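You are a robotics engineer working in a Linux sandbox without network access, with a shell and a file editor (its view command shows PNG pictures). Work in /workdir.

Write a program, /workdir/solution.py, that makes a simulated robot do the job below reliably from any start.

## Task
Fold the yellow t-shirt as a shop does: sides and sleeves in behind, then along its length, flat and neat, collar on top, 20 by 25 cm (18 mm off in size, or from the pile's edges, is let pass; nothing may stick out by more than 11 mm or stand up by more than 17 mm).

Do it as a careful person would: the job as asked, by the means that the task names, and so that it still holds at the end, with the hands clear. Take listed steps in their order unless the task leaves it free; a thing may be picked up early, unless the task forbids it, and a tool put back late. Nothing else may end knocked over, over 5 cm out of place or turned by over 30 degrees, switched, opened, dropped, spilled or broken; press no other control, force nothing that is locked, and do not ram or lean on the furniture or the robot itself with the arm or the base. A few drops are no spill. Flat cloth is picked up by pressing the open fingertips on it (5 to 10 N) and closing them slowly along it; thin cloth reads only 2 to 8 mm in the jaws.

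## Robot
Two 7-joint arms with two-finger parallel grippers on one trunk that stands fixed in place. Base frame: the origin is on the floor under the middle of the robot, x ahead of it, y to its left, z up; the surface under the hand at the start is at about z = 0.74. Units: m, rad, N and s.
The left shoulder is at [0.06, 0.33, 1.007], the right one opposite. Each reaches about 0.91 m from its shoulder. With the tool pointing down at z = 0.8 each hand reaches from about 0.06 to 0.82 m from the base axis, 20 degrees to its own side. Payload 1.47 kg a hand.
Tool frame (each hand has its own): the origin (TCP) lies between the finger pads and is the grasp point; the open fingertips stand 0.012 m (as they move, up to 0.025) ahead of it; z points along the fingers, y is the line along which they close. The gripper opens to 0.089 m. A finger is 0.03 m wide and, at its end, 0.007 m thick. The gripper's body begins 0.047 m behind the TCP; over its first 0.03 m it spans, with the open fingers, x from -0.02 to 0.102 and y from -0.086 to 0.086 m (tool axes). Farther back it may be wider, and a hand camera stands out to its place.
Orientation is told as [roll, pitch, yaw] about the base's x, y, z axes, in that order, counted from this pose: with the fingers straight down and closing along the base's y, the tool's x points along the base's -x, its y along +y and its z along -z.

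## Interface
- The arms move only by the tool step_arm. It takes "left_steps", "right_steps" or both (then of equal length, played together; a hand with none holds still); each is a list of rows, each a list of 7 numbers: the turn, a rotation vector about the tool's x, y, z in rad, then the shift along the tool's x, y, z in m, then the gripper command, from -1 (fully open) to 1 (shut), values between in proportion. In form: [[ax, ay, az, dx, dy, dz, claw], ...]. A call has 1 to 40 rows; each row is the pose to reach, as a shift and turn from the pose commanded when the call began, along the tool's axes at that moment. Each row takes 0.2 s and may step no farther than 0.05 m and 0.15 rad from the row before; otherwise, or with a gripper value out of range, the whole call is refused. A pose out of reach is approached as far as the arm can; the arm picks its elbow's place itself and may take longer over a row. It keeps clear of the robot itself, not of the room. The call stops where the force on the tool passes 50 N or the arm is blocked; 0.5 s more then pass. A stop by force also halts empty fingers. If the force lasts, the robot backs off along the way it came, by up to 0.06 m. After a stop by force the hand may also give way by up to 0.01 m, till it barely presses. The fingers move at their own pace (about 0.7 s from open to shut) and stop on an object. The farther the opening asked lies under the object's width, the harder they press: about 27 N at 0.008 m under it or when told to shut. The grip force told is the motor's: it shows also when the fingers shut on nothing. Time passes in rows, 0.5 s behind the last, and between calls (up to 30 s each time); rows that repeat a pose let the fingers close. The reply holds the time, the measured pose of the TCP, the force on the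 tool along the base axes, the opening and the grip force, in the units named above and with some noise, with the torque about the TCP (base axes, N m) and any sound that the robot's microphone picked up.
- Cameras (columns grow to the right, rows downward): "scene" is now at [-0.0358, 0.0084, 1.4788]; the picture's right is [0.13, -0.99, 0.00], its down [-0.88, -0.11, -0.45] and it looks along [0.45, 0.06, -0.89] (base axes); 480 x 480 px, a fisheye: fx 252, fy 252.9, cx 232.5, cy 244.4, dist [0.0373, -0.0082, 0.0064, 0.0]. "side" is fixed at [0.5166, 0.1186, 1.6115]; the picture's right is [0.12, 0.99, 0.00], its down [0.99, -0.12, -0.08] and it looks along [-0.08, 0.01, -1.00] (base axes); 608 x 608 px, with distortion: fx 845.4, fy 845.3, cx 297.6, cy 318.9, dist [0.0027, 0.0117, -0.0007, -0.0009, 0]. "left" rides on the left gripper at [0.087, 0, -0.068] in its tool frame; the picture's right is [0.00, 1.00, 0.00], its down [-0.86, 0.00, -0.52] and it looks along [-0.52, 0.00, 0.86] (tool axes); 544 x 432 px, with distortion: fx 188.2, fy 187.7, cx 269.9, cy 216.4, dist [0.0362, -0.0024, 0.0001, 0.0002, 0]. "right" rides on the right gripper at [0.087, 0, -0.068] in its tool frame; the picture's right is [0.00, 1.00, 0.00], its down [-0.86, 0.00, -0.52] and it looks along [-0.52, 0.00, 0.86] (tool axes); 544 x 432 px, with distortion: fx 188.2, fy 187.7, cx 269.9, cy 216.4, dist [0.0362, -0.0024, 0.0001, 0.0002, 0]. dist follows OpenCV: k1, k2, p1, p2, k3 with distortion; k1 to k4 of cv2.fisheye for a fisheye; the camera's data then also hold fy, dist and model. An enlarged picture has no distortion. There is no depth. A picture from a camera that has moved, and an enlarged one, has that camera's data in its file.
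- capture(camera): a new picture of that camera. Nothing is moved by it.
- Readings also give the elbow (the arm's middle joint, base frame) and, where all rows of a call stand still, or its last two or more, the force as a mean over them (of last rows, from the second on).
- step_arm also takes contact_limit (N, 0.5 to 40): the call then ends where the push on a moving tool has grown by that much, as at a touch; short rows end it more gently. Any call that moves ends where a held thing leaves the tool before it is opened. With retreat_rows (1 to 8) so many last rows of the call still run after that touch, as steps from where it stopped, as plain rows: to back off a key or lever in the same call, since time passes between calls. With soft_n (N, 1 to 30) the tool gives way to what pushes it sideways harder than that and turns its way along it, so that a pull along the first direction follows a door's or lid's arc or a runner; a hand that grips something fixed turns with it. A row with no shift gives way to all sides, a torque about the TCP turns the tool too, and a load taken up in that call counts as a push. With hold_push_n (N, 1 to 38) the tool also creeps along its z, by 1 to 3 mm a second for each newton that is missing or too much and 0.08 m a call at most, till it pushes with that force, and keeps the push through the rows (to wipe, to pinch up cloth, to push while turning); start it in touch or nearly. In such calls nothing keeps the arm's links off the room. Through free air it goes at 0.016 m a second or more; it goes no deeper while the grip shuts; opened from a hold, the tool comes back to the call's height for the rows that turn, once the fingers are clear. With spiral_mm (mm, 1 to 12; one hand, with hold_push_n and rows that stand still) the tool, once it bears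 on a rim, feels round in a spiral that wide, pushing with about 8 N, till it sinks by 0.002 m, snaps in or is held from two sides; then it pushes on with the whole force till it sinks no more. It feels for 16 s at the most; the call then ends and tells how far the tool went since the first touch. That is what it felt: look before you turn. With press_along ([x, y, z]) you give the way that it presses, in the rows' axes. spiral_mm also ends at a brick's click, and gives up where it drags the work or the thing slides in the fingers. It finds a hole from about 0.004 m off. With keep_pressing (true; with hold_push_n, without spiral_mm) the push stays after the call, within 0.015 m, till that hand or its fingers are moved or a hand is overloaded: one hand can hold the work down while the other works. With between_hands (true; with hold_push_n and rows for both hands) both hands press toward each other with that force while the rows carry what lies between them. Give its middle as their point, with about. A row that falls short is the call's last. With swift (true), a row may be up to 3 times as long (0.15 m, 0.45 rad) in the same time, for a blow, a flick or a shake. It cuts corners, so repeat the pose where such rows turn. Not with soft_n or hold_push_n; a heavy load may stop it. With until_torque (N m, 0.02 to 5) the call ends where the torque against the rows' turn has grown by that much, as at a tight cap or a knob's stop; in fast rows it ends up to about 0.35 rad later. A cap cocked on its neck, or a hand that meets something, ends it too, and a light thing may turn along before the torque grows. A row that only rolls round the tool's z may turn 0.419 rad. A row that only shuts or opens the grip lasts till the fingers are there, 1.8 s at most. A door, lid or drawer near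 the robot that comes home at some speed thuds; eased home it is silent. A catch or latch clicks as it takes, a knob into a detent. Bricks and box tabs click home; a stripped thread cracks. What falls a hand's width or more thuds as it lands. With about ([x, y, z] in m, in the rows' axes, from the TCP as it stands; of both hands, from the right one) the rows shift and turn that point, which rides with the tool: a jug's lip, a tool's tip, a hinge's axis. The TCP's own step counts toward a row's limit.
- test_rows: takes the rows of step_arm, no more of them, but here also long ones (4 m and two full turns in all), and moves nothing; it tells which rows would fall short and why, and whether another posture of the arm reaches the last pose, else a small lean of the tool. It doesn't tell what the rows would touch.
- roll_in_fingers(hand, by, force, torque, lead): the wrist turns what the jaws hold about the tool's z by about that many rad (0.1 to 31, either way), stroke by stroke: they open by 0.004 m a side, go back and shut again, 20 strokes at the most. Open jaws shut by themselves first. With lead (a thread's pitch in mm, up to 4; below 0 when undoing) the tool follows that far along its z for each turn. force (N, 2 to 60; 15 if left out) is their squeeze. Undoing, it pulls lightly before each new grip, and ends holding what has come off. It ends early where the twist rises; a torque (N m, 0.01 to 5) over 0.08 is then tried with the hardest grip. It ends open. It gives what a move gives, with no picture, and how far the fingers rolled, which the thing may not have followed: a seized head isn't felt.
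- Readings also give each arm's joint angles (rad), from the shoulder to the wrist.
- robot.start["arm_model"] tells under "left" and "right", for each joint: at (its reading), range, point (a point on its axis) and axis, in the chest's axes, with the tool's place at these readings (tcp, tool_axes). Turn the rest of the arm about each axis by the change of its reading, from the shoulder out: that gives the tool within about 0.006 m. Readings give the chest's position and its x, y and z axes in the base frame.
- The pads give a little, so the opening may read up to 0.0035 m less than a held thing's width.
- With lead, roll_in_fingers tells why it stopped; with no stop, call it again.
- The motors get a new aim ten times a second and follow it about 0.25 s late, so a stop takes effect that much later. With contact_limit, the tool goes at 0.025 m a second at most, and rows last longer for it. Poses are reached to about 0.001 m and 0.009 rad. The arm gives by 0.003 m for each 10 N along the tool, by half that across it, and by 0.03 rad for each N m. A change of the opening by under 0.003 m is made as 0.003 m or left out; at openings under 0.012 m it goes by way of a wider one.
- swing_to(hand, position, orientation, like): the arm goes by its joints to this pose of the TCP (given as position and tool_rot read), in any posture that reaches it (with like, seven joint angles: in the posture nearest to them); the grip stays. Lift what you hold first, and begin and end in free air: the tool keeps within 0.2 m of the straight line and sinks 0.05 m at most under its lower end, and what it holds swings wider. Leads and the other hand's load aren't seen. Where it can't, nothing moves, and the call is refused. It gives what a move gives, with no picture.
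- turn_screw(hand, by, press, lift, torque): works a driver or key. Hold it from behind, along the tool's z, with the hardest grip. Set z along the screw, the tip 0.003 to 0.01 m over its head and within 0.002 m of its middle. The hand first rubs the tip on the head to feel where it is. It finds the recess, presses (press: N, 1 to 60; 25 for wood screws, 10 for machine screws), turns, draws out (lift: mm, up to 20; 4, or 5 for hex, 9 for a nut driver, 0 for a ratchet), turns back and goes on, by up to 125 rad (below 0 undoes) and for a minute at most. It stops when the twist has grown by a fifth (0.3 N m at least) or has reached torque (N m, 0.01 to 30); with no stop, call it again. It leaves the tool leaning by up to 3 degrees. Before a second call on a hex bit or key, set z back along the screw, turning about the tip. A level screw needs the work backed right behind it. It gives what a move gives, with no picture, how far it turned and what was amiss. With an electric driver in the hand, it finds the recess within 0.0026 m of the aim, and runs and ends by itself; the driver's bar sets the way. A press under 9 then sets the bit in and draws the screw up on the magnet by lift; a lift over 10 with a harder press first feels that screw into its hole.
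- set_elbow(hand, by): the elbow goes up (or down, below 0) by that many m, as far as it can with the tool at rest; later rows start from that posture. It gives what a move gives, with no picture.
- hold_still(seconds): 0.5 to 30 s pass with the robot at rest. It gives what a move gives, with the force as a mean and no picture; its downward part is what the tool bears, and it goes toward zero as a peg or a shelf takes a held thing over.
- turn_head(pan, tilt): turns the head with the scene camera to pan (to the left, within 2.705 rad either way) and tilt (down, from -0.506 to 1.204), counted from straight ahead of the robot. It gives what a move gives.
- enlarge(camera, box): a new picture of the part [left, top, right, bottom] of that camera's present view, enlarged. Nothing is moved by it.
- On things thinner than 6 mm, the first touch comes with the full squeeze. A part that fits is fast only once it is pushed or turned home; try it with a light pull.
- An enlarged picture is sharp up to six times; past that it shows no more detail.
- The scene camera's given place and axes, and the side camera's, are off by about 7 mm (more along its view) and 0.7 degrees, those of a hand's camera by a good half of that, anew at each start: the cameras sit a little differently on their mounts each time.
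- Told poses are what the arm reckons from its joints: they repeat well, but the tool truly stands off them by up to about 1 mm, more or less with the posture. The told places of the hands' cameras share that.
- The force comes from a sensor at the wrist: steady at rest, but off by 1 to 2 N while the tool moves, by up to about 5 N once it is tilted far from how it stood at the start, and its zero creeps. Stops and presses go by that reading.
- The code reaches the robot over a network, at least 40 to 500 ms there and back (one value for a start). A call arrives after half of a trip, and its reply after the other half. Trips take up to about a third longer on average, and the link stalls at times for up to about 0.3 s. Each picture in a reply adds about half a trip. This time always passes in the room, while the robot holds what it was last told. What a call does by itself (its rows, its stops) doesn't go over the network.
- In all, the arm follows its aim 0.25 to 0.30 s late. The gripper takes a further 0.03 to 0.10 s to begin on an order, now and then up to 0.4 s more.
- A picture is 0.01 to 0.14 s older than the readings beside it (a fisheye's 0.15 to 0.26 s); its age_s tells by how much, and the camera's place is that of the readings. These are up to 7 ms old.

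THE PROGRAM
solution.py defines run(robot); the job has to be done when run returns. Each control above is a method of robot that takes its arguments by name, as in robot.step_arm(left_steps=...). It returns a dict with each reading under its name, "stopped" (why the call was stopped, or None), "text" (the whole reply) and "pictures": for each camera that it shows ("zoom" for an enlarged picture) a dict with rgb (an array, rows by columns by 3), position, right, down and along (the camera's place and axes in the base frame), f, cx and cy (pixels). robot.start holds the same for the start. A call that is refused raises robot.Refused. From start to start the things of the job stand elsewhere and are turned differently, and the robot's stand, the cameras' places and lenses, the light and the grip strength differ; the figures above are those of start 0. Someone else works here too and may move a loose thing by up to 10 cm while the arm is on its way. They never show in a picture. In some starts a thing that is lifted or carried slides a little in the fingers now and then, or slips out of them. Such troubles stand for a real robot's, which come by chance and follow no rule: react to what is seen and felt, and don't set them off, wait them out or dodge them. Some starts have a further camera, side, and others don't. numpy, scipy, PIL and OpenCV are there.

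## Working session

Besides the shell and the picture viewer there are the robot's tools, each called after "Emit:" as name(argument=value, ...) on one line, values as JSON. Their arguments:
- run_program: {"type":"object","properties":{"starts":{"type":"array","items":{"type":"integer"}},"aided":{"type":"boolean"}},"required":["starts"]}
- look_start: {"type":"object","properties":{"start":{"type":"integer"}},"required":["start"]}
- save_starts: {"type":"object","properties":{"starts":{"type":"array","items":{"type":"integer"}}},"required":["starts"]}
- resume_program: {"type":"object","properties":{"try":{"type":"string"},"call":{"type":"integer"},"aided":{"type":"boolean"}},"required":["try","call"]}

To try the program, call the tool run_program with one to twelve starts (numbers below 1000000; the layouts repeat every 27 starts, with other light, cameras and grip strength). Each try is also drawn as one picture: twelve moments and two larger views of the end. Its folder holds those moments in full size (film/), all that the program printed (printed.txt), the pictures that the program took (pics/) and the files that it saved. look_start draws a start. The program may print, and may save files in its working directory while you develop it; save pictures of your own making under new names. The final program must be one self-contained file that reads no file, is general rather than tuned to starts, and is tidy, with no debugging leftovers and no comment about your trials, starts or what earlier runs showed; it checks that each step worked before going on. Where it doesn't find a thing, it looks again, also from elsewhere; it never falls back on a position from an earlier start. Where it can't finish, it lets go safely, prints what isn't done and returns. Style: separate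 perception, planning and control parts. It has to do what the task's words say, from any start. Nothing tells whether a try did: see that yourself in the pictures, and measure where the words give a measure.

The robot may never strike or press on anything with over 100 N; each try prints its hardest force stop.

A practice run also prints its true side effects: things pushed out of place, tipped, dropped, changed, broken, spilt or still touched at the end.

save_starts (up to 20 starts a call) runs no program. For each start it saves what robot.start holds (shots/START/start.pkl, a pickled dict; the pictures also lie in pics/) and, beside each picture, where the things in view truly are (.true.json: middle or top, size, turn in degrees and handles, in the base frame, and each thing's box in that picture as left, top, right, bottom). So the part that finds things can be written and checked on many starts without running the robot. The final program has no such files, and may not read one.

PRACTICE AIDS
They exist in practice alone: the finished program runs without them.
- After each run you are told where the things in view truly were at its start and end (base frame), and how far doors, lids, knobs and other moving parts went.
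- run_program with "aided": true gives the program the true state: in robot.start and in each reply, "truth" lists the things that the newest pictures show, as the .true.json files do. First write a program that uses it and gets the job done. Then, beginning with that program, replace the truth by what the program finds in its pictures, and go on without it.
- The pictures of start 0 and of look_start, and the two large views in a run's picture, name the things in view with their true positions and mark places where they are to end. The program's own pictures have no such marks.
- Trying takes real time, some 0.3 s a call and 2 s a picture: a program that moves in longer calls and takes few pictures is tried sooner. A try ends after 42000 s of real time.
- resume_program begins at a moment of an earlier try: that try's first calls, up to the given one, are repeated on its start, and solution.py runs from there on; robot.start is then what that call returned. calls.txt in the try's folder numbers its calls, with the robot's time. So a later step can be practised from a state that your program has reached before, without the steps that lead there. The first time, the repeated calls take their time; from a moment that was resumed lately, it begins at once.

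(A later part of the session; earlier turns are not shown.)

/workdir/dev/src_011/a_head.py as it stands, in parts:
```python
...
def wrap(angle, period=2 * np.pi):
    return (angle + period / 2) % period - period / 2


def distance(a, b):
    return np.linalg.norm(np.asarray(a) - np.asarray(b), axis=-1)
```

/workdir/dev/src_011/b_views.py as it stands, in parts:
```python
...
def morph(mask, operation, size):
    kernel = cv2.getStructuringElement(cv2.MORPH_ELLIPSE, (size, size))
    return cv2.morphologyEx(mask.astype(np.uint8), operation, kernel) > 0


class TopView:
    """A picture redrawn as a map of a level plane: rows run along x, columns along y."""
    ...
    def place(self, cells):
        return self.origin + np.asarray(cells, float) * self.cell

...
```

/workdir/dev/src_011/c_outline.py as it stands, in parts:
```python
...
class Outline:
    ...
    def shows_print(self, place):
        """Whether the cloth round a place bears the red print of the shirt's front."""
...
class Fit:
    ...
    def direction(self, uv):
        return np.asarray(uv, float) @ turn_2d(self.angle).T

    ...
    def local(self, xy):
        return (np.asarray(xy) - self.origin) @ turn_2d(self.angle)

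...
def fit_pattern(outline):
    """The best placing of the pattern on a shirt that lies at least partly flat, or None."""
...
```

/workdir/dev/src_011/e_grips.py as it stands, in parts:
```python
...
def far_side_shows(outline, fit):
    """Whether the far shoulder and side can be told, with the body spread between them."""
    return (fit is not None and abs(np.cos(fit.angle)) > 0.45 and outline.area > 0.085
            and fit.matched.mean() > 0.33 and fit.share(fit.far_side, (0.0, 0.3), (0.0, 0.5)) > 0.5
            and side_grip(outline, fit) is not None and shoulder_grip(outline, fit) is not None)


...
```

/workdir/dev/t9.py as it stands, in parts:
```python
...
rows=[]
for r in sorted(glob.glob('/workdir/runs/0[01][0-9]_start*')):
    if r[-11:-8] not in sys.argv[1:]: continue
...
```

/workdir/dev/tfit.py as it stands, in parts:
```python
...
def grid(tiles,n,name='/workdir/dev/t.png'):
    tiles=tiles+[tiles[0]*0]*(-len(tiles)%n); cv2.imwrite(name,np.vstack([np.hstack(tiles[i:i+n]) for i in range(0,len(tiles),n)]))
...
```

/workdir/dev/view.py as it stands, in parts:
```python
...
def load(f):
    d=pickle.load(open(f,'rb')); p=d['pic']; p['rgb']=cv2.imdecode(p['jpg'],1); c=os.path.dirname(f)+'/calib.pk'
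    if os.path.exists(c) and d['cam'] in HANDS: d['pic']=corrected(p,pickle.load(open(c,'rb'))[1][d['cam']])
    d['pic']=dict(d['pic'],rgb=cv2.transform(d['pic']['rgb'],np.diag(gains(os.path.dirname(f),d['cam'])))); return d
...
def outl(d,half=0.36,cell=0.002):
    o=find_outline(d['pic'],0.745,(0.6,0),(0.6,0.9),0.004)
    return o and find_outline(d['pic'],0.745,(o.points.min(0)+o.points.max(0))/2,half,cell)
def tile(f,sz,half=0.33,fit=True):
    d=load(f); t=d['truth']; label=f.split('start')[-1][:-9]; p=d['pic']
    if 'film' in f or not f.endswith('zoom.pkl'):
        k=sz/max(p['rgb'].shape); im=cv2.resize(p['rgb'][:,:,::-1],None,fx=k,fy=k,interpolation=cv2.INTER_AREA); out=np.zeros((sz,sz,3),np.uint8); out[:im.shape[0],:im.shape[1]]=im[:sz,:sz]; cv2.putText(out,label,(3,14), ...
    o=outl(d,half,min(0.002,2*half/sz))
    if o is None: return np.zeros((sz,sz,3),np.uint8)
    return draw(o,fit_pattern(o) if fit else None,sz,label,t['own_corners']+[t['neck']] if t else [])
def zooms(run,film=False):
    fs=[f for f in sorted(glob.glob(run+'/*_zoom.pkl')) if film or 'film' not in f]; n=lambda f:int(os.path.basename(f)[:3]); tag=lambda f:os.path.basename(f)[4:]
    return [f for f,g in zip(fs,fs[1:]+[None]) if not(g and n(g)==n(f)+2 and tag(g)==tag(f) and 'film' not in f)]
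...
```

View /workdir/dev/t.png

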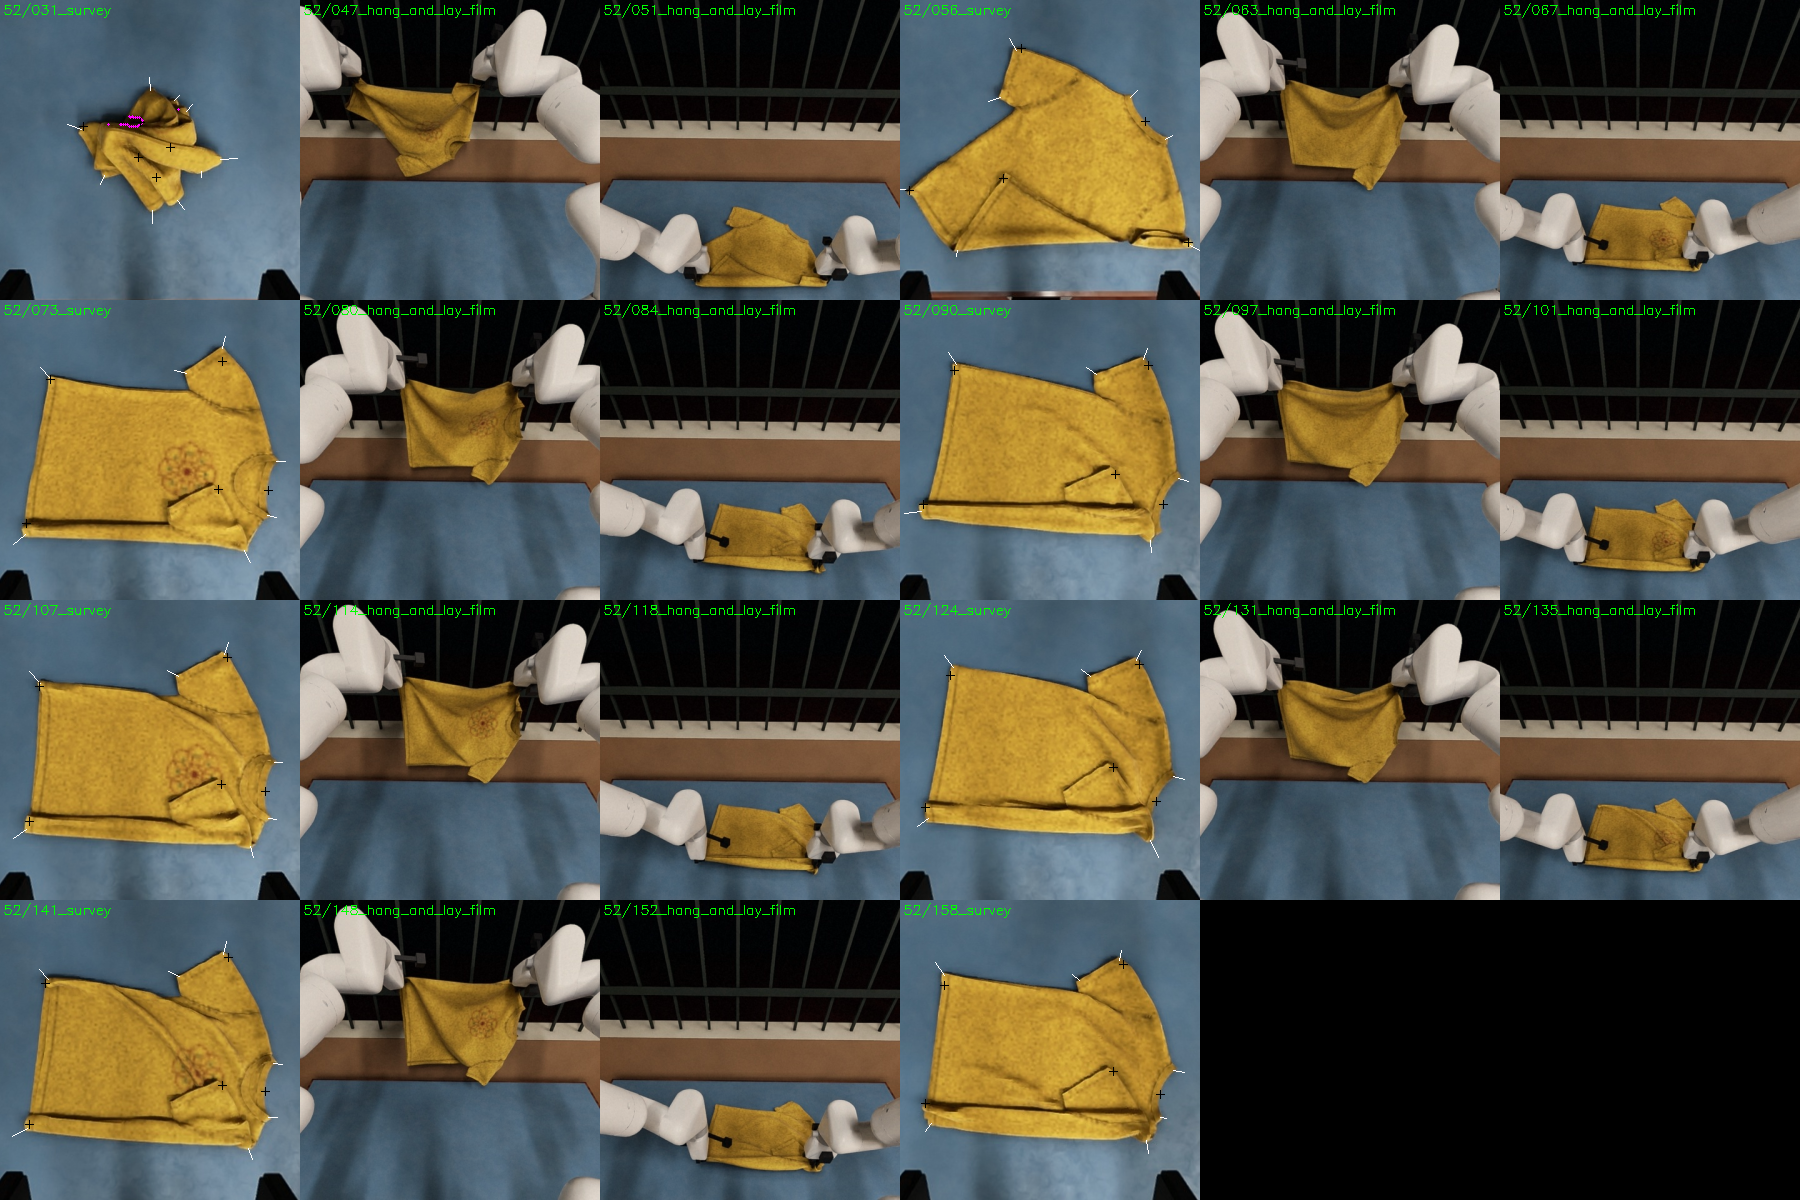

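```bash
cd /workdir/dev; cat hm.py | head -50; python hm.py 400 4 '013_*'
```

```text
from view import *
from scipy.ndimage import median_filter
def heights(pa,pb,c,half=0.16,cell=0.001):
    zs=np.arange(0.736,0.80,0.001); S=[]; G=[]
    for z in zs:
        g=[]
        for p in(pa,pb):
            v=TopView(p,z,c,half,cell); a=np.log(v.rgb.astype(np.float32).sum(2)+10); g.append(cv2.GaussianBlur(a,(0,0),0.7)-cv2.GaussianBlur(a,(0,0),4))
        B=lambda x:cv2.GaussianBlur(x,(0,0),4)
        S.append(B(g[0]*g[1])/np.sqrt(B(g[0]**2)*B(g[1]**2)+1e-9)); G.append((v.rgb,v.yellow))
    S=np.array(S); k=median_filter(S.argmax(0),7); I,J=np.indices(k.shape)
    return zs[k]-0.74,np.array([g[0] for g in G])[k,I,J],np.array([g[1] for g in G])[k,I,J],S.max(0)
def pile(run):
    fs=sorted(glob.glob(run+'/*stereo_film_zoom.pkl'))
    if len(fs)<2: return None
    a,b=load(fs[0]),load(fs[1]); t=a['truth']; return heights(a['pic'],b['pic'],t['centre'])+(t,)
if __name__=='__main__':
    T=[]; sz=int(sys.argv[1])
    for r in sum([sorted(glob.glob('/workdir/runs/'+x.replace('_','_start'))) for x in sys.argv[3:]],[]):
        p=pile(r)
        if p is None: continue
        H,rgb,Y,S,t=p; m=morph(largest_part(morph(Y,cv2.MORPH_OPEN,3)),cv2.MORPH_ERODE,9); h=H[m]*1000
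        c=np.array(t['corners'])[:,:2]; e=distance(c,np.roll(c,1,0))
        (cx,cy),(w,l),an=cv2.minAreaRect(np.argwhere(largest_part(morph(Y,cv2.MORPH_OPEN,5))).astype(np.float32))
        print(r.split('/')[-1],'pct 5/50/95/99.5',np.percentile(h,[5,50,95,99.5]).round(),'top',round((t['top_z']-0.74)*1000),'rect',sorted([round(w),round(l)]),'truth edges',e.round(3))
        col=cv2.applyColorMap(np.clip(H*1000*5,0,255).astype(np.uint8),cv2.COLORMAP_TURBO)*Y[...,None]
        for im in(rgb[...,::-1],col):
            im=cv2.resize(np.ascontiguousarray(im[::-1,::-1]),(sz,sz)); cv2.putText(im,r.split('/')[-1],(3,14),0,0.45,(0,255,0),1); T.append(im)
    grid(T,int(sys.argv[2]))
013_start120 pct 5/50/95/99.5 [ 8. 21. 36. 39.] top 45 rect [233, 240] truth edges [0.21  0.215 0.204 0.226]
013_start54 pct 5/50/95/99.5 [15. 26. 39. 44.] top 45 rect [204, 248] truth edges [0.234 0.167 0.227 0.19 ]
013_start58 pct 5/50/95/99.5 [13. 27. 36. 40.] top 42 rect [221, 251] truth edges [0.193 0.206 0.208 0.239]
```

View /workdir/dev/t.png

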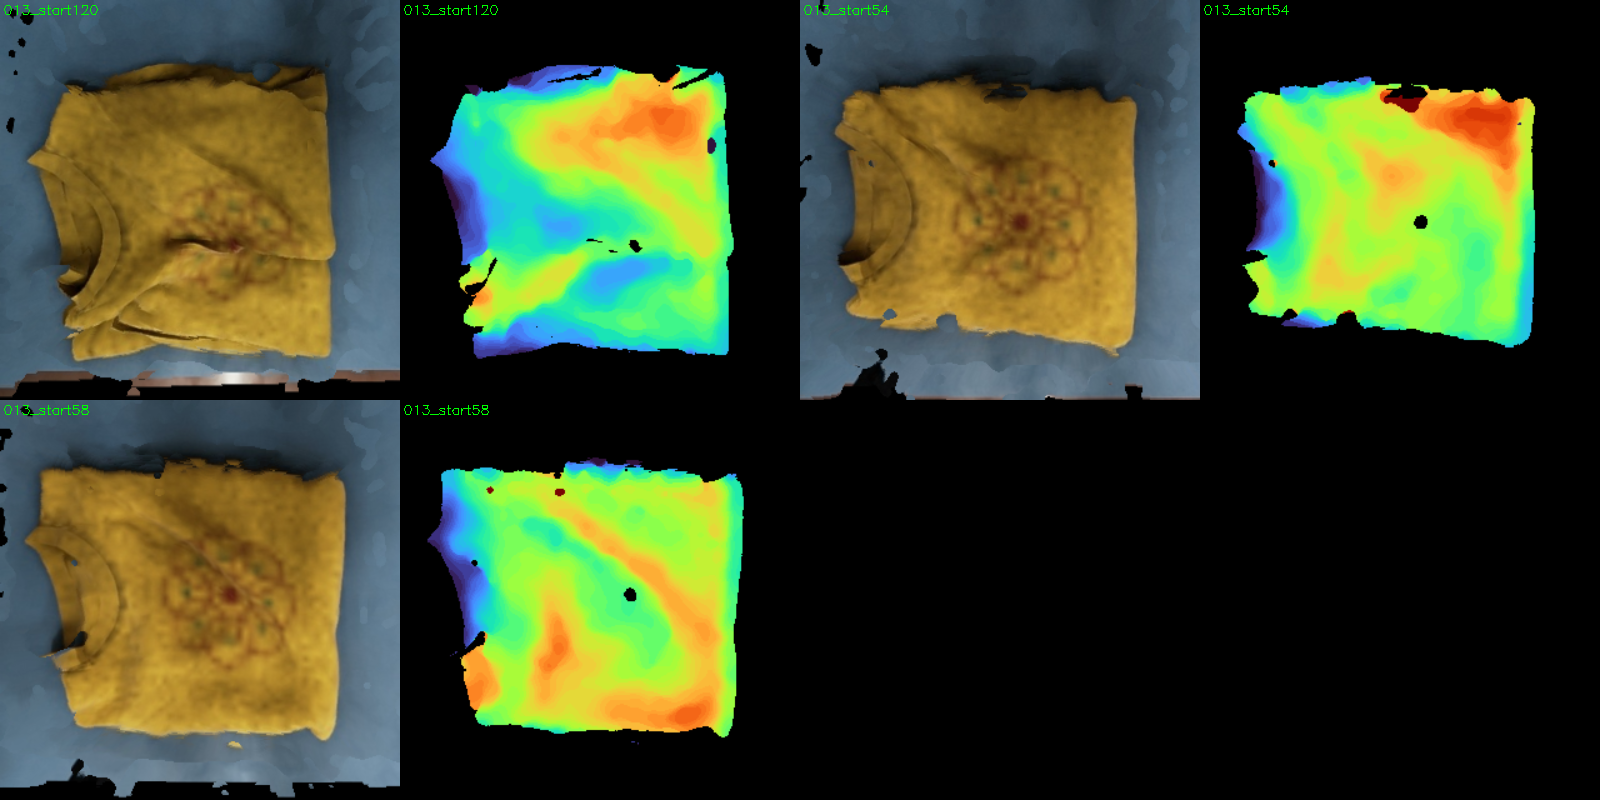

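```bash
cd /workdir/dev; ls ../runs/013_start120/*zoom.pkl | tail -9 | xargs -n1 basename; cat > t11.py <<'EOF'
from view import *
sz=int(sys.argv[1]); T=[]
for k in sys.argv[3].split(','):
    fs=zooms(f'/workdir/runs/{sys.argv[2]}_start{k}',True); i=max(i for i,f in enumerate(fs) if 'second_side' in f)
    row=[tile(f,sz,0.27 if j<3 else 0.18,False) for j,f in enumerate([f for f in fs[i-1:] if 'stereo' not in f and 'end_film' not in f][:6])]; T+=row+[row[0]*0]*(6-len(row))
grid(T,6)
EOF
python t11.py 320 013 120,54,58,55
```

```text
123_survey_zoom.pkl
130_fold_second_side_film_zoom.pkl
136_survey_zoom.pkl
143_fold_length_film_zoom.pkl
150_survey_zoom.pkl
153_end_film_zoom.pkl
155_stereo_film_zoom.pkl
157_stereo_film_zoom.pkl
159_low_film_zoom.pkl
```

View /workdir/dev/t.png

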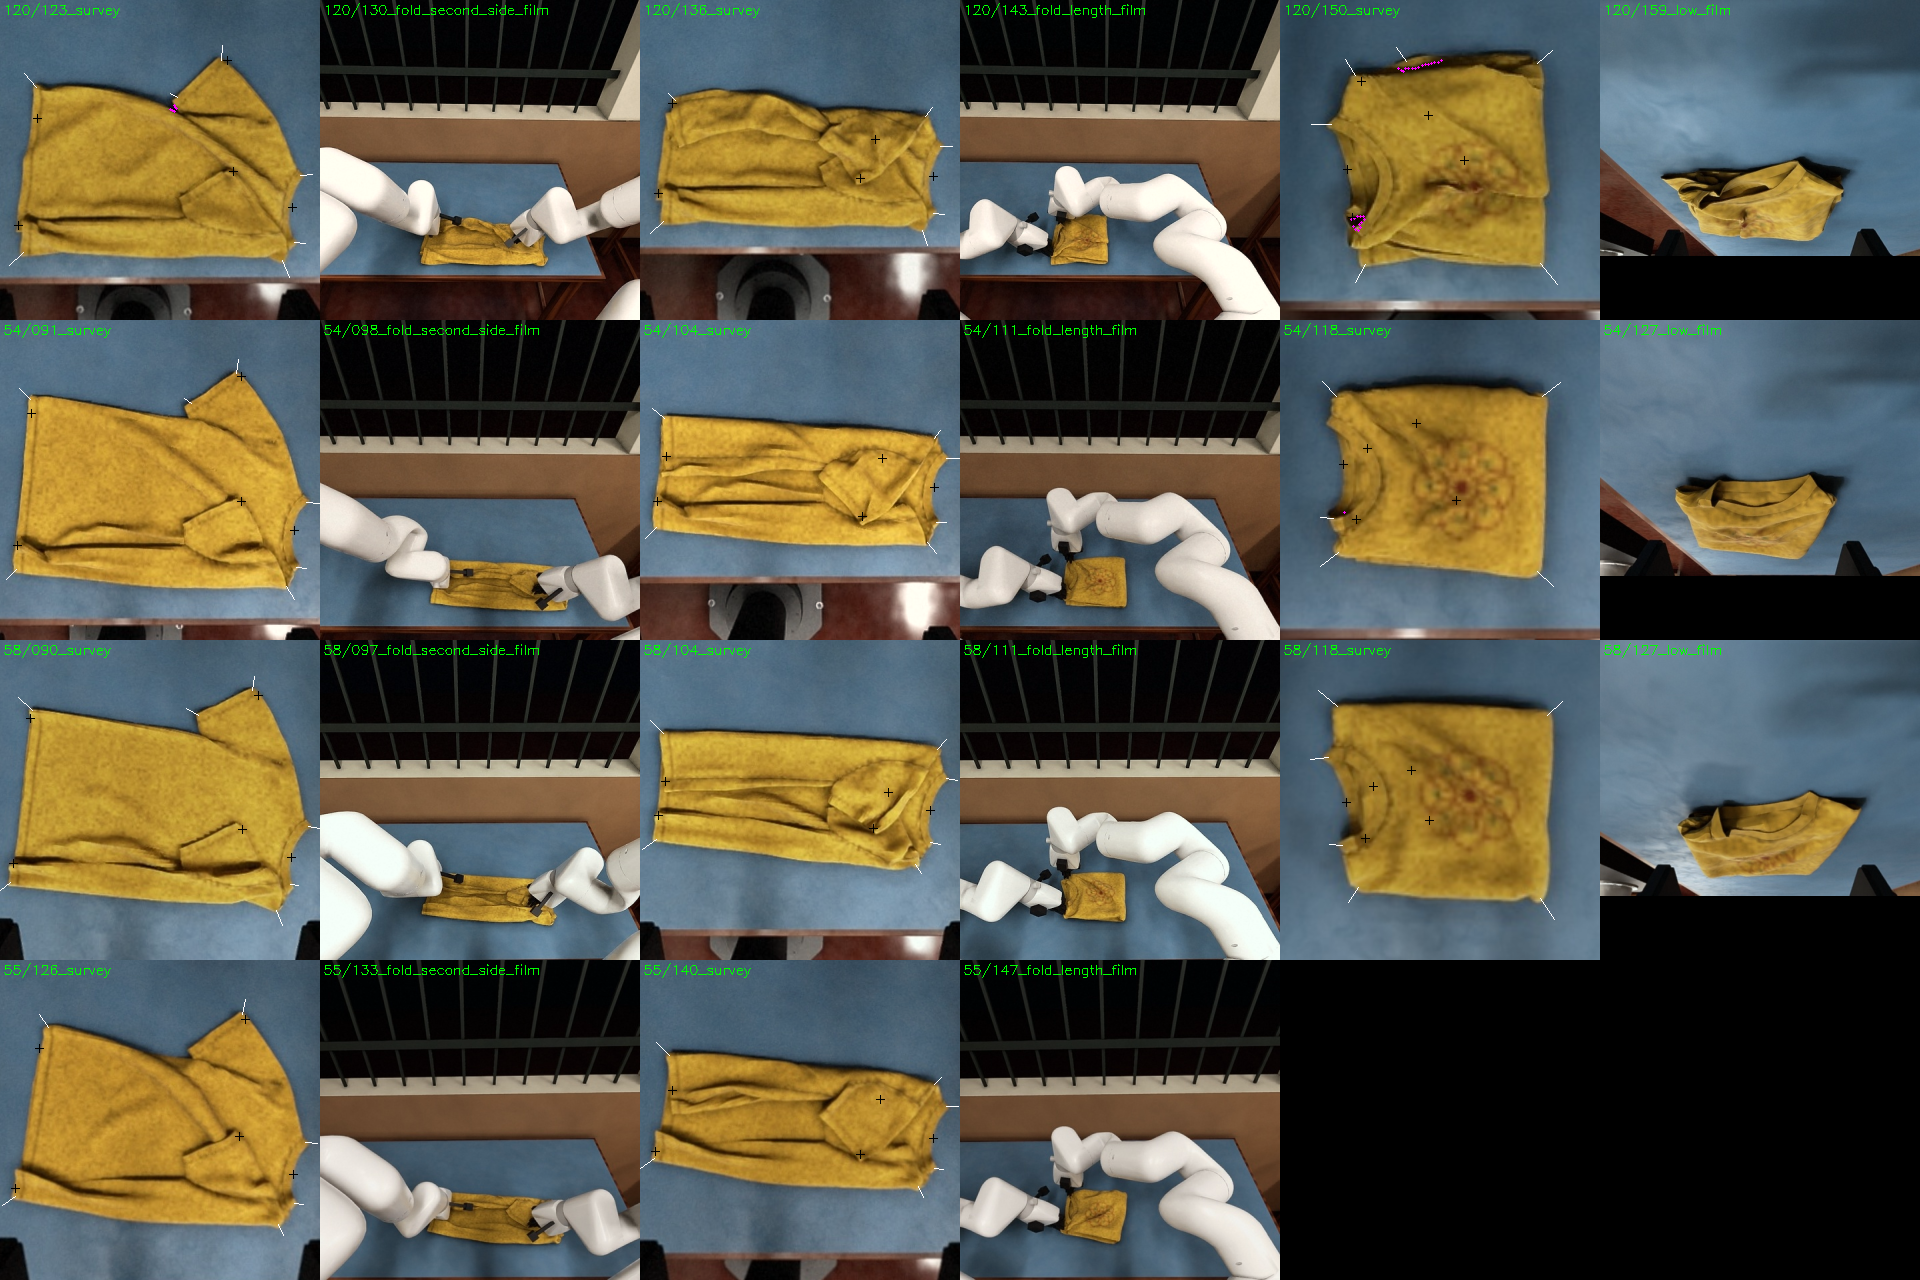

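```bash
cd /workdir/dev; cat > t12.py <<'EOF'
from view import *
def stats(f):
    d=load(f); o=outl(d); ft=o and fit_pattern(o)
    if not far_side_shows(o,ft): return None
    c=np.array(d['truth']['own_corners']); L=ft.local(c[:2,:2])*[ft.far_side,1]; k=np.argmax(L[:,0]); loc=ft.local(o.points)*[ft.far_side,1]
    e=loc[(loc[:,1]>0.41)&(loc[:,1]<0.45)&(loc[:,0]>0.1),0]; e=np.median(e) if len(e) else np.nan
    v=o.view; sm=cv2.GaussianBlur(v.rgb.astype(np.float32),(0,0),0.8); inner=morph(o.mask,cv2.MORPH_ERODE,9); uv=ft.local(v.place(np.moveaxis(np.indices(inner.shape),0,-1)))
    Lg=np.log(sm.sum(2)+10); W=morph(o.mask,cv2.MORPH_ERODE,5).astype(np.float32); g=lambda s:cv2.GaussianBlur(Lg*W,(0,0),s)/(cv2.GaussianBlur(W,(0,0),s)+1e-6)
    rel=np.abs(g(1.5)-g(6)); body=inner&(uv[...,0]*ft.far_side>0.03)&(uv[...,1]>0.2)
    b=loc[o.sure&(loc[:,0]<0)&(loc[:,1]>0.07)&(loc[:,1]<0.42)]; line=np.polyfit(b[:,1],-b[:,0],1) if len(b)>20 else [0,0]
    return dict(H=k,roll=e-L[k,0],z=c[k,2]-0.74,rel=np.percentile(rel[body],97),u=np.polyval(line,[0.07,0.42]),ang=wrap(ft.angle,np.pi)*np.sign(ft.direction((0,1))[1]))
if __name__=='__main__':
  for r in sorted(glob.glob('/workdir/runs/'+sys.argv[1]+'_start*')):
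    log=open(r+'/log.txt').read(); print(r[-8:],'bite14' if 'SIDE_BITE' in log else 'bite20',end=' ')
    for f in zooms(r)[1:]:
        s='survey' in f and stats(f)
        if s: print('| H%d r%3.0f z%2.0f w%2.0f'%(s['H'],s['roll']*1e3,s['z']*1e3,s['rel']*100),end=' ')
    print()
EOF
python t12.py 013; python t12.py 010
```

```text
start120 bite14 | H0 r 37 z17 w17 | H0 r 14 z 2 w15 | H1 r 32 z 2 w15 | H0 r 33 z 2 w19 | H1 r 54 z 2 w11 | H1 r  9 z 7 w22 
_start51 bite14 | H1 r-10 z 5 w33 | H0 r -1 z 2 w 6 | H1 r 11 z 2 w 7 | H0 r 18 z 2 w15 | H1 r 19 z 2 w 6 
_start52 bite20 | H1 r -1 z13 w14 | H0 r  3 z 2 w 5 | H1 r 14 z 2 w 7 | H0 r  8 z 2 w 8 | H1 r 19 z 2 w 5 | H0 r 14 z 3 w11 | H1 r 21 z 2 w 6 
_start53 bite20 | H1 r-19 z 9 w13 | H0 r  3 z 2 w12 | H1 r  9 z 5 w 6 | H0 r 16 z 4 w 9 | H1 r 17 z 3 w 5 
_start54 bite20 | H1 r 41 z 2 w17 | H0 r 23 z 2 w10 | H1 r 29 z 2 w11 
_start55 bite14 | H1 r -5 z 6 w16 | H0 r 29 z 2 w 8 | H1 r 30 z 2 w 7 | H0 r 36 z 2 w 9 | H1 r 42 z 2 w14 
_start56 bite14 | H1 r 46 z 2 w17 | H0 r  7 z 2 w 6 | H1 r 21 z 2 w13 | H0 r 20 z 2 w13 | H1 r 28 z 2 w14 | H0 r 35 z 2 w13 
_start57 bite20 | H1 r-35 z19 w16 | H0 r  3 z11 w12 | H1 r  5 z 7 w11 | H0 r  5 z 2 w 5 | H1 r 10 z 2 w 5 | H0 r 18 z 2 w13 | H1 r 25 z 2 w10 
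_start58 bite20 | H1 r 11 z 2 w14 | H0 r 14 z 2 w 5 | H1 r 18 z 2 w 6 
_start59 bite20 | H1 r-12 z15 w52 | H0 r 19 z 2 w14 | H1 r 17 z 2 w 4 | H0 r 21 z 2 w 5 | H1 r 27 z 7 w 4 | H0 r 37 z 2 w 8 
_start60 bite14 | H1 r 43 z 2 w 9 | H0 r 21 z 2 w12 | H1 r 27 z 2 w13 | H0 r 30 z 2 w12 | H1 r 29 z 2 w16 | H0 r 38 z 2 w 9 | H1 r 43 z 2 w15 
_start61 bite14 | H1 r 21 z 2 w17 | H0 r 14 z 6 w10 | H1 r 25 z 2 w19 | H0 r 17 z 2 w 8 | H1 r 35 z 2 w12 | H0 r 38 z 2 w16 | H1 r 42 z 2 w14 
_start40 bite20 | H1 r 36 z 2 w40 
_start41 bite20 | H0 r 43 z17 w17 | H1 r-17 z38 w40 
_start42 bite20 | H0 r 32 z16 w51 | H0 r-52 z 7 w48 | H1 r-21 z 2 w58 | H0 r 30 z 2 w 8 
_start43 bite20 | H1 r 51 z 1 w 7 | H1 r 44 z 2 w 7 | H0 rnan z 2 w12 
_start44 bite20 | H1 r 19 z 2 w46 
_start45 bite20 | H0 r 34 z17 w16 | H1 r  9 z 5 w20 | H0 r  4 z12 w 6 
_start46 bite20 | H0 r 45 z18 w38 | H0 r -2 z27 w48 | H1 r 42 z 2 w21 
_start47 bite20 | H1 r 16 z 2 w21 | H0 r 14 z 2 w 6 | H1 r 40 z 2 w28 | H1 r 32 z12 w43 
_start48 bite20 
_start49 bite20 | H0 r 26 z17 w16 | H1 r 15 z 2 w38 | H0 r 11 z 2 w 6 | H0 r 19 z17 w35 
_start50 bite20 | H0 r  6 z19 w41 | H1 r -7 z13 w36 | H1 r  8 z 8 w46 
_start66 bite20 | H1 r 40 z 1 w64 
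```

```bash
cd /workdir/dev; cat > t13.py <<'EOF'
from view import *
D=[]
for r in sorted(glob.glob('/workdir/runs/0[01][0-9]_start*')):
    if r.split('/')[-1][:3] not in ('009','010','013'): continue
    for f in zooms(r)[1:]:
        if 'survey' not in f: continue
        d=load(f); o=outl(d); ft=o and fit_pattern(o)
        if not far_side_shows(o,ft) or o.area<0.1: continue
        t=d['truth']; c=np.array(t['own_corners'])[:,:2]
        loc=ft.local(c[2:]); k=np.argmax(loc[:,0]*ft.far_side); up=(k==0)==(ft.far_side>0)
        v=TopView(d['pic'],0.745,ft.place(PRINT_MIDDLE),0.09,0.001)
        D.append(dict(name=f.split('/')[-2][:3]+'_'+f.split('start')[-1][:-16],up=bool(up),rgb=v.rgb,yellow=v.yellow,old=o.shows_print(ft.place(PRINT_MIDDLE)),shape=d['pic']['rgb'].shape,f=d['pic']['f']))
pickle.dump(D,open('prints.pk','wb')); print(len(D),sum(x['up'] for x in D),D[0]['shape'],D[0]['f'],[(x['name'],x['up']) for x in D if x['up']!=x['old']])
T=[]
for x in [x for x in D if x['up']!=x['old']]+D[-30::5]:
    sm=cv2.GaussianBlur(x['rgb'].astype(np.float32),(0,0),1.0); R,G,B=np.moveaxis(sm,-1,0); q=np.log((R+5)/(G+5)); q-=np.median(q)
    a=np.ascontiguousarray(x['rgb'][...,::-1]); cv2.putText(a,x['name']+('U' if x['up'] else 'd'),(3,14),0,0.45,(0,255,0),1)
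    T+=[a,cv2.applyColorMap(np.clip(100+q*500,0,255).astype(np.uint8),cv2.COLORMAP_TURBO)]
grid(T,8)
EOF
python t13.py
```

```text
111 67 (435, 544, 3) 301.7 [('009_24/056', True), ('009_24/091', True), ('009_25/056', True), ('009_27/056', True), ('009_27/090', True), ('009_27/108', True), ('009_28/081', False), ('009_28/110', False), ('009_28/126', True), ('009_29/056', True), ('009_30/081', False), ('009_31/056', True), ('009_32/082', False), ('009_32/111', False), ('009_32/130', True), ('009_33/056', True), ('009_33/102', False), ('009_34/056', True), ('010_40/057', True), ('010_41/056', True), ('010_41/083', False), ('010_42/057', True), ('010_42/084', False), ('010_42/110', True), ('010_42/126', False), ('010_43/056', True), ('010_43/081', False), ('010_43/109', False), ('010_44/057', True), ('010_45/056', True), ('010_45/107', True), ('010_45/125', False), ('010_46/057', True), ('010_46/111', False), ('010_46/127', True), ('010_47/057', True), ('010_47/074', False), ('010_47/091', True), ('010_49/056', True), ('010_49/081', False), ('010_49/098', True), ('010_50/056', True), ('010_50/082', False), ('010_50/107', True), ('010_66/057', True), ('013_120/056', True), ('013_120/089', True), ('013_120/106', False), ('013_120/123', True), ('013_51/056', True), ('013_51/073', False), ('013_51/090', True), ('013_51/124', True), ('013_52/056', True), ('013_52/073', False), ('013_52/090', True), ('013_52/107', False), ('013_52/124', True), ('013_52/141', False), ('013_52/158', True), ('013_53/056', True), ('013_53/073', False), ('013_53/091', True), ('013_53/125', True), ('013_54/056', True), ('013_54/074', False), ('013_54/091', True), ('013_55/056', True), ('013_55/092', True), ('013_55/109', False), ('013_55/126', True), ('013_56/056', True), ('013_56/073', False), ('013_56/090',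 True), ('013_56/107', False), ('013_56/124', True), ('013_56/141', False), ('013_57/056', True), ('013_57/073', False), ('013_57/090', True), ('013_57/107', False), ('013_57/124', True), ('013_57/141', False), ('013_57/158', True), ('013_58/056', True), ('013_58/073', False), ('013_58/090', True), ('013_59/074', False), ('013_59/108', False), ('013_59/125', True), ('013_59/142', False), ('013_60/056', True), ('013_60/073', False), ('013_60/090', True), ('013_60/107', False), ('013_60/124', True), ('013_60/141', False), ('013_60/158', True), ('013_61/056', True), ('013_61/073', False), ('013_61/090', True), ('013_61/107', False), ('013_61/124', True), ('013_61/141', False), ('013_61/159', True)]
```

View /workdir/dev/t.png

```text
read_image /workdir/dev/t.png failed: ret.returncode=1, ret.stderr=b'convert: the picture is 1440x5040 pixels; each side may be at most 4096\n'
```

```bash
cd /workdir/dev; sed -i 's/up=(k==0)==(ft.far_side>0)/up=(k==0)!=(ft.far_side>0)/' t13.py; python t13.py | cut -c1-600
```

```text
111 44 (435, 544, 3) 301.7 [('013_120/072', True), ('013_51/107', True), ('013_53/108', True), ('013_55/075', True), ('013_59/057', False), ('013_59/091', False)]
```

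View /workdir/dev/t.png

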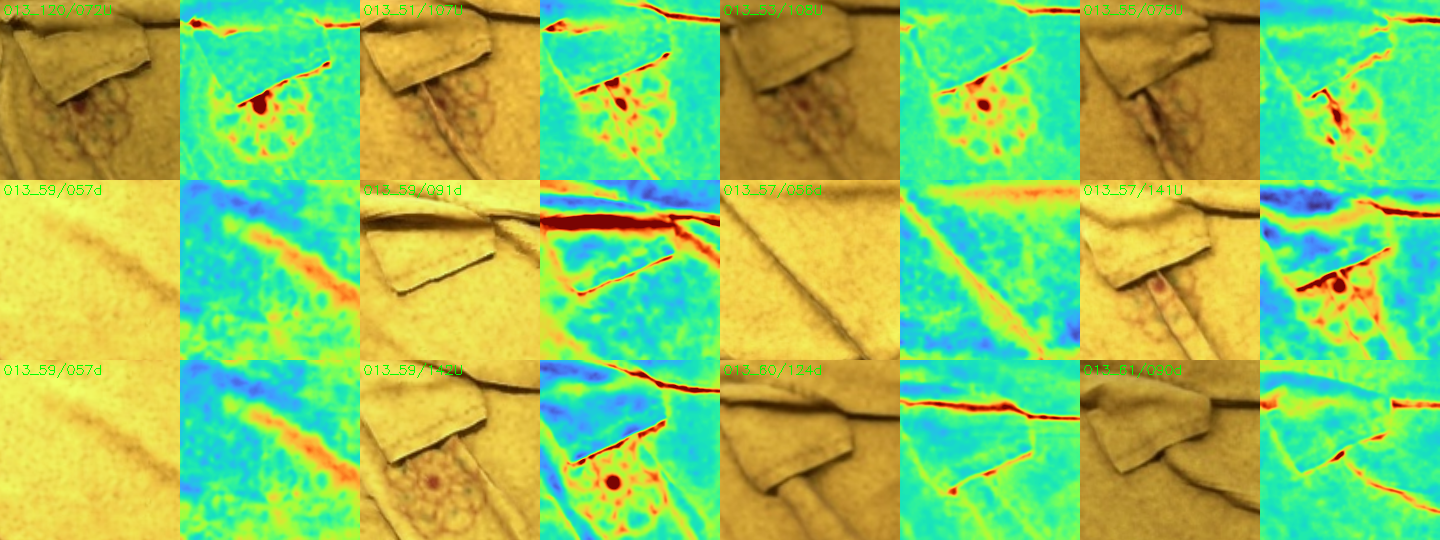

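```bash
cd /workdir/dev; python - <<'EOF'
s=open('t13.py').read()
s=s.replace("rgb=v.rgb,yellow=v.yellow,","rgb=v.rgb,full=o.view.rgb,mask=o.mask,near=distance(o.view.place(np.moveaxis(np.indices(o.mask.shape),0,-1)),ft.place(PRINT_MIDDLE)),")
s=s[:s.index('T=[]')]
open('t13.py','w').write(s)
EOF
python t13.py | cut -c1-100; cat > t14.py <<'EOF'
from view import *
D=pickle.load(open('prints.pk','rb'))
def feats(x):
    sm=np.log(cv2.GaussianBlur(x['full'].astype(np.float32),(0,0),0.8)+8); R,G,B=np.moveaxis(sm,-1,0); inner=morph(x['mask'],cv2.MORPH_ERODE,9); near=x['near']<0.07
    out=[]
    for C in (R,B):
        plain=inner&~near; lo,hi=np.percentile(G[plain],[0.2,99.8]); g=np.clip(G,lo,hi)
        p=np.polyfit(g[plain]-5,(C-G)[plain],2); r=(C-G)-np.polyval(p,g-5)
        W=inner.astype(np.float32); r=r-cv2.GaussianBlur(r*W,(0,0),12)/(cv2.GaussianBlur(W,(0,0),12)+1e-6); out.append(r*inner)
    return out[0],out[1],inner&near,G
if __name__=='__main__':
    rows=[]
    for x in D:
        r,b,m,G=feats(x); lit=G>np.median(G[m])-0.6
        hp=cv2.GaussianBlur(r,(0,0),0.1)-cv2.GaussianBlur(r,(0,0),4)
        rows.append([x['up']]+[((c)&m).sum()*4 for c in (r>0.05,(r>0.05)&lit,(r>0.04)&(b>0.04)&lit,(r>0.03)&(b>0.03)&lit,(b>0.08)&lit,(hp>0.03)&(b>0.03)&lit,(r+b>0.12)&lit,(r>0.05)&(b>0.05))])
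    A=np.array(rows); 
    for j in range(1,A.shape[1]): print(j,'up',np.sort(A[A[:,0]==1,j])[:6],'down',np.sort(A[A[:,0]==0,j])[-6:])
    T=[]
    for x in D:
        if x['up']!=x['old'] or x['name'] in('013_57/141','013_60/124'):
            r,b,m,G=feats(x); i,j=np.unravel_index(np.argmin(x['near']),m.shape); sl=np.s_[i-45:i+45,j-45:j+45]
            T+=[cv2.resize(np.ascontiguousarray(a),(180,180)) for a in (x['full'][sl][...,::-1],*[cv2.applyColorMap(np.clip(100+q[sl]*600,0,255).astype(np.uint8),cv2.COLORMAP_TURBO) for q in(r,b)])]
    grid(T,9)
EOF
python t14.py
```

```text
111 44 (435, 544, 3) 301.7 [('013_120/072', True), ('013_51/107', True), ('013_53/108', True), ('013
1 up [328 396 396 420 440 460] down [256 300 304 336 348 540]
2 up [100 208 256 268 272 284] down [ 0  0  0  0  4 12]
3 up [104 168 212 236 272 284] down [ 0  0  0  4 20 32]
4 up [364 412 496 496 512 528] down [ 32  44  68 112 176 180]
5 up [ 644  696  712  768 1048 1060] down [1360 1404 1464 1488 1576 2140]
6 up [ 56  80 120 128 136 144] down [  8  16  20  28 124 152]
7 up [360 432 452 468 508 524] down [572 588 596 640 720 856]
8 up [120 176 220 244 248 272] down [ 84  92  92  96 108 120]
```

View /workdir/dev/t.png

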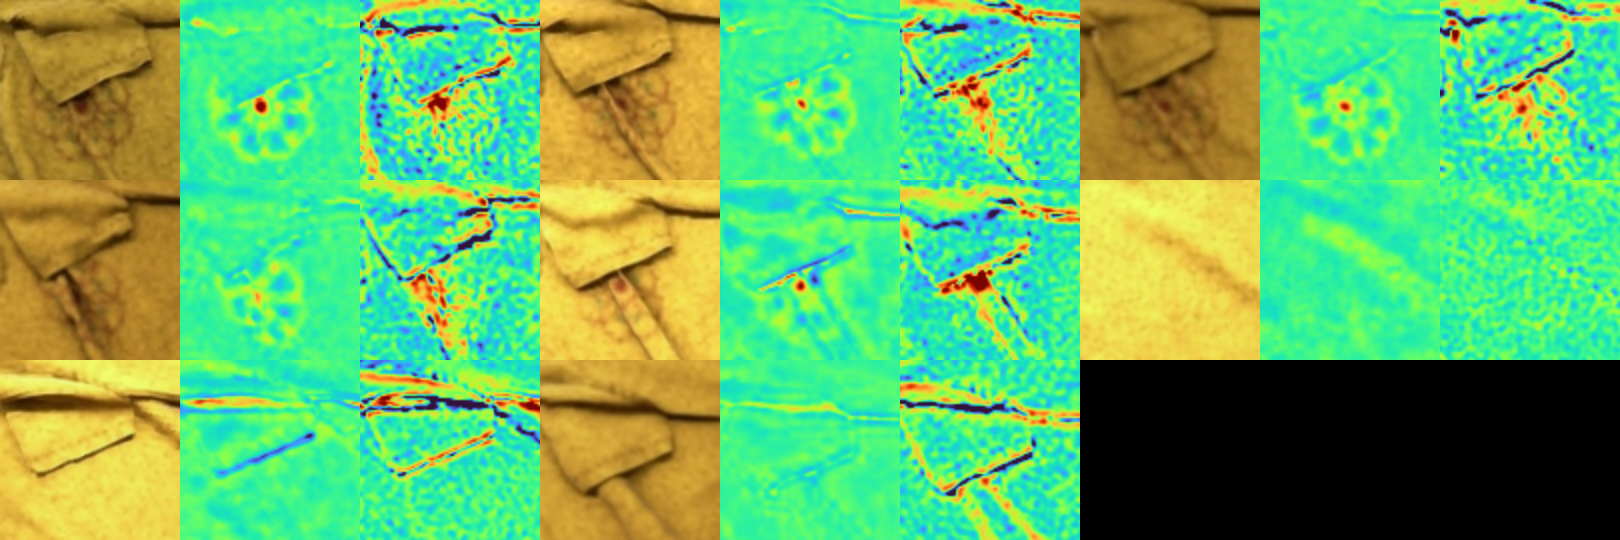

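```bash
cd /workdir/dev; cat > t15.py <<'EOF'
from t14 import *
rows=[];names=[]
for x in D:
    r,b,m,G=feats(x); med=np.median(G[m]); o=[x['up']]
    for th,l in((0.04,0.6),(0.045,0.6),(0.045,0.7),(0.05,0.8),(0.04,0.5)): o.append(((r>th)&(G>med-l)&m).sum()*4)
    for l in (0.6,0.8,9):
        ok=morph((G>med-l)&morph(x['mask'],cv2.MORPH_ERODE,9),cv2.MORPH_ERODE,3); rs=cv2.GaussianBlur(r,(0,0),0.7); gx,gy=np.gradient(rs); gx*=ok; gy*=ok; B=lambda a:cv2.GaussianBlur(a,(0,0),7)
        a,bb,c=B(gx*gx),B(gx*gy),B(gy*gy); lam=(a+c)/2-np.sqrt(((a-c)/2)**2+bb*bb); o.append(np.sqrt(lam[x['near']<0.05].max())*1e4)
    rows.append(o); names.append(x['name'])
A=np.array(rows); N=np.array(names); up=A[:,0]==1
for j in range(1,A.shape[1]): print(j,'up',np.sort(A[up,j])[:6].round(),N[up][np.argmin(A[up,j])],'down',np.sort(A[~up,j])[-6:].round(),N[~up][np.argmax(A[~up,j])])
EOF
python t15.py
```

```text
1 up [300. 488. 540. 540. 544. 592.] 013_61/141 down [  0.   8.  16.  48. 128. 128.] 013_59/057
2 up [168. 352. 372. 388. 392. 412.] 013_61/141 down [ 0.  0.  4.  8.  8. 52.] 013_59/091
3 up [200. 356. 396. 416. 420. 436.] 013_61/141 down [ 8.  8.  8. 12. 24. 52.] 013_59/091
4 up [160. 232. 316. 320. 324. 328.] 013_61/141 down [ 8. 12. 16. 20. 24. 32.] 009_24/091
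5 up [256. 480. 484. 508. 520. 576.] 013_61/141 down [  0.   0.   8.  48. 128. 128.] 013_59/057
6 up [70. 78. 80. 82. 82. 86.] 013_59/074 down [46. 49. 50. 60. 78. 98.] 013_59/091
7 up [ 78.  83.  89.  91. 102. 103.] 013_59/074 down [ 49.  52.  58.  70.  82. 101.] 013_59/091
8 up [110. 128. 128. 145. 150. 156.] 013_55/075 down [ 95.  98. 107. 107. 117. 120.] 013_51/124
```

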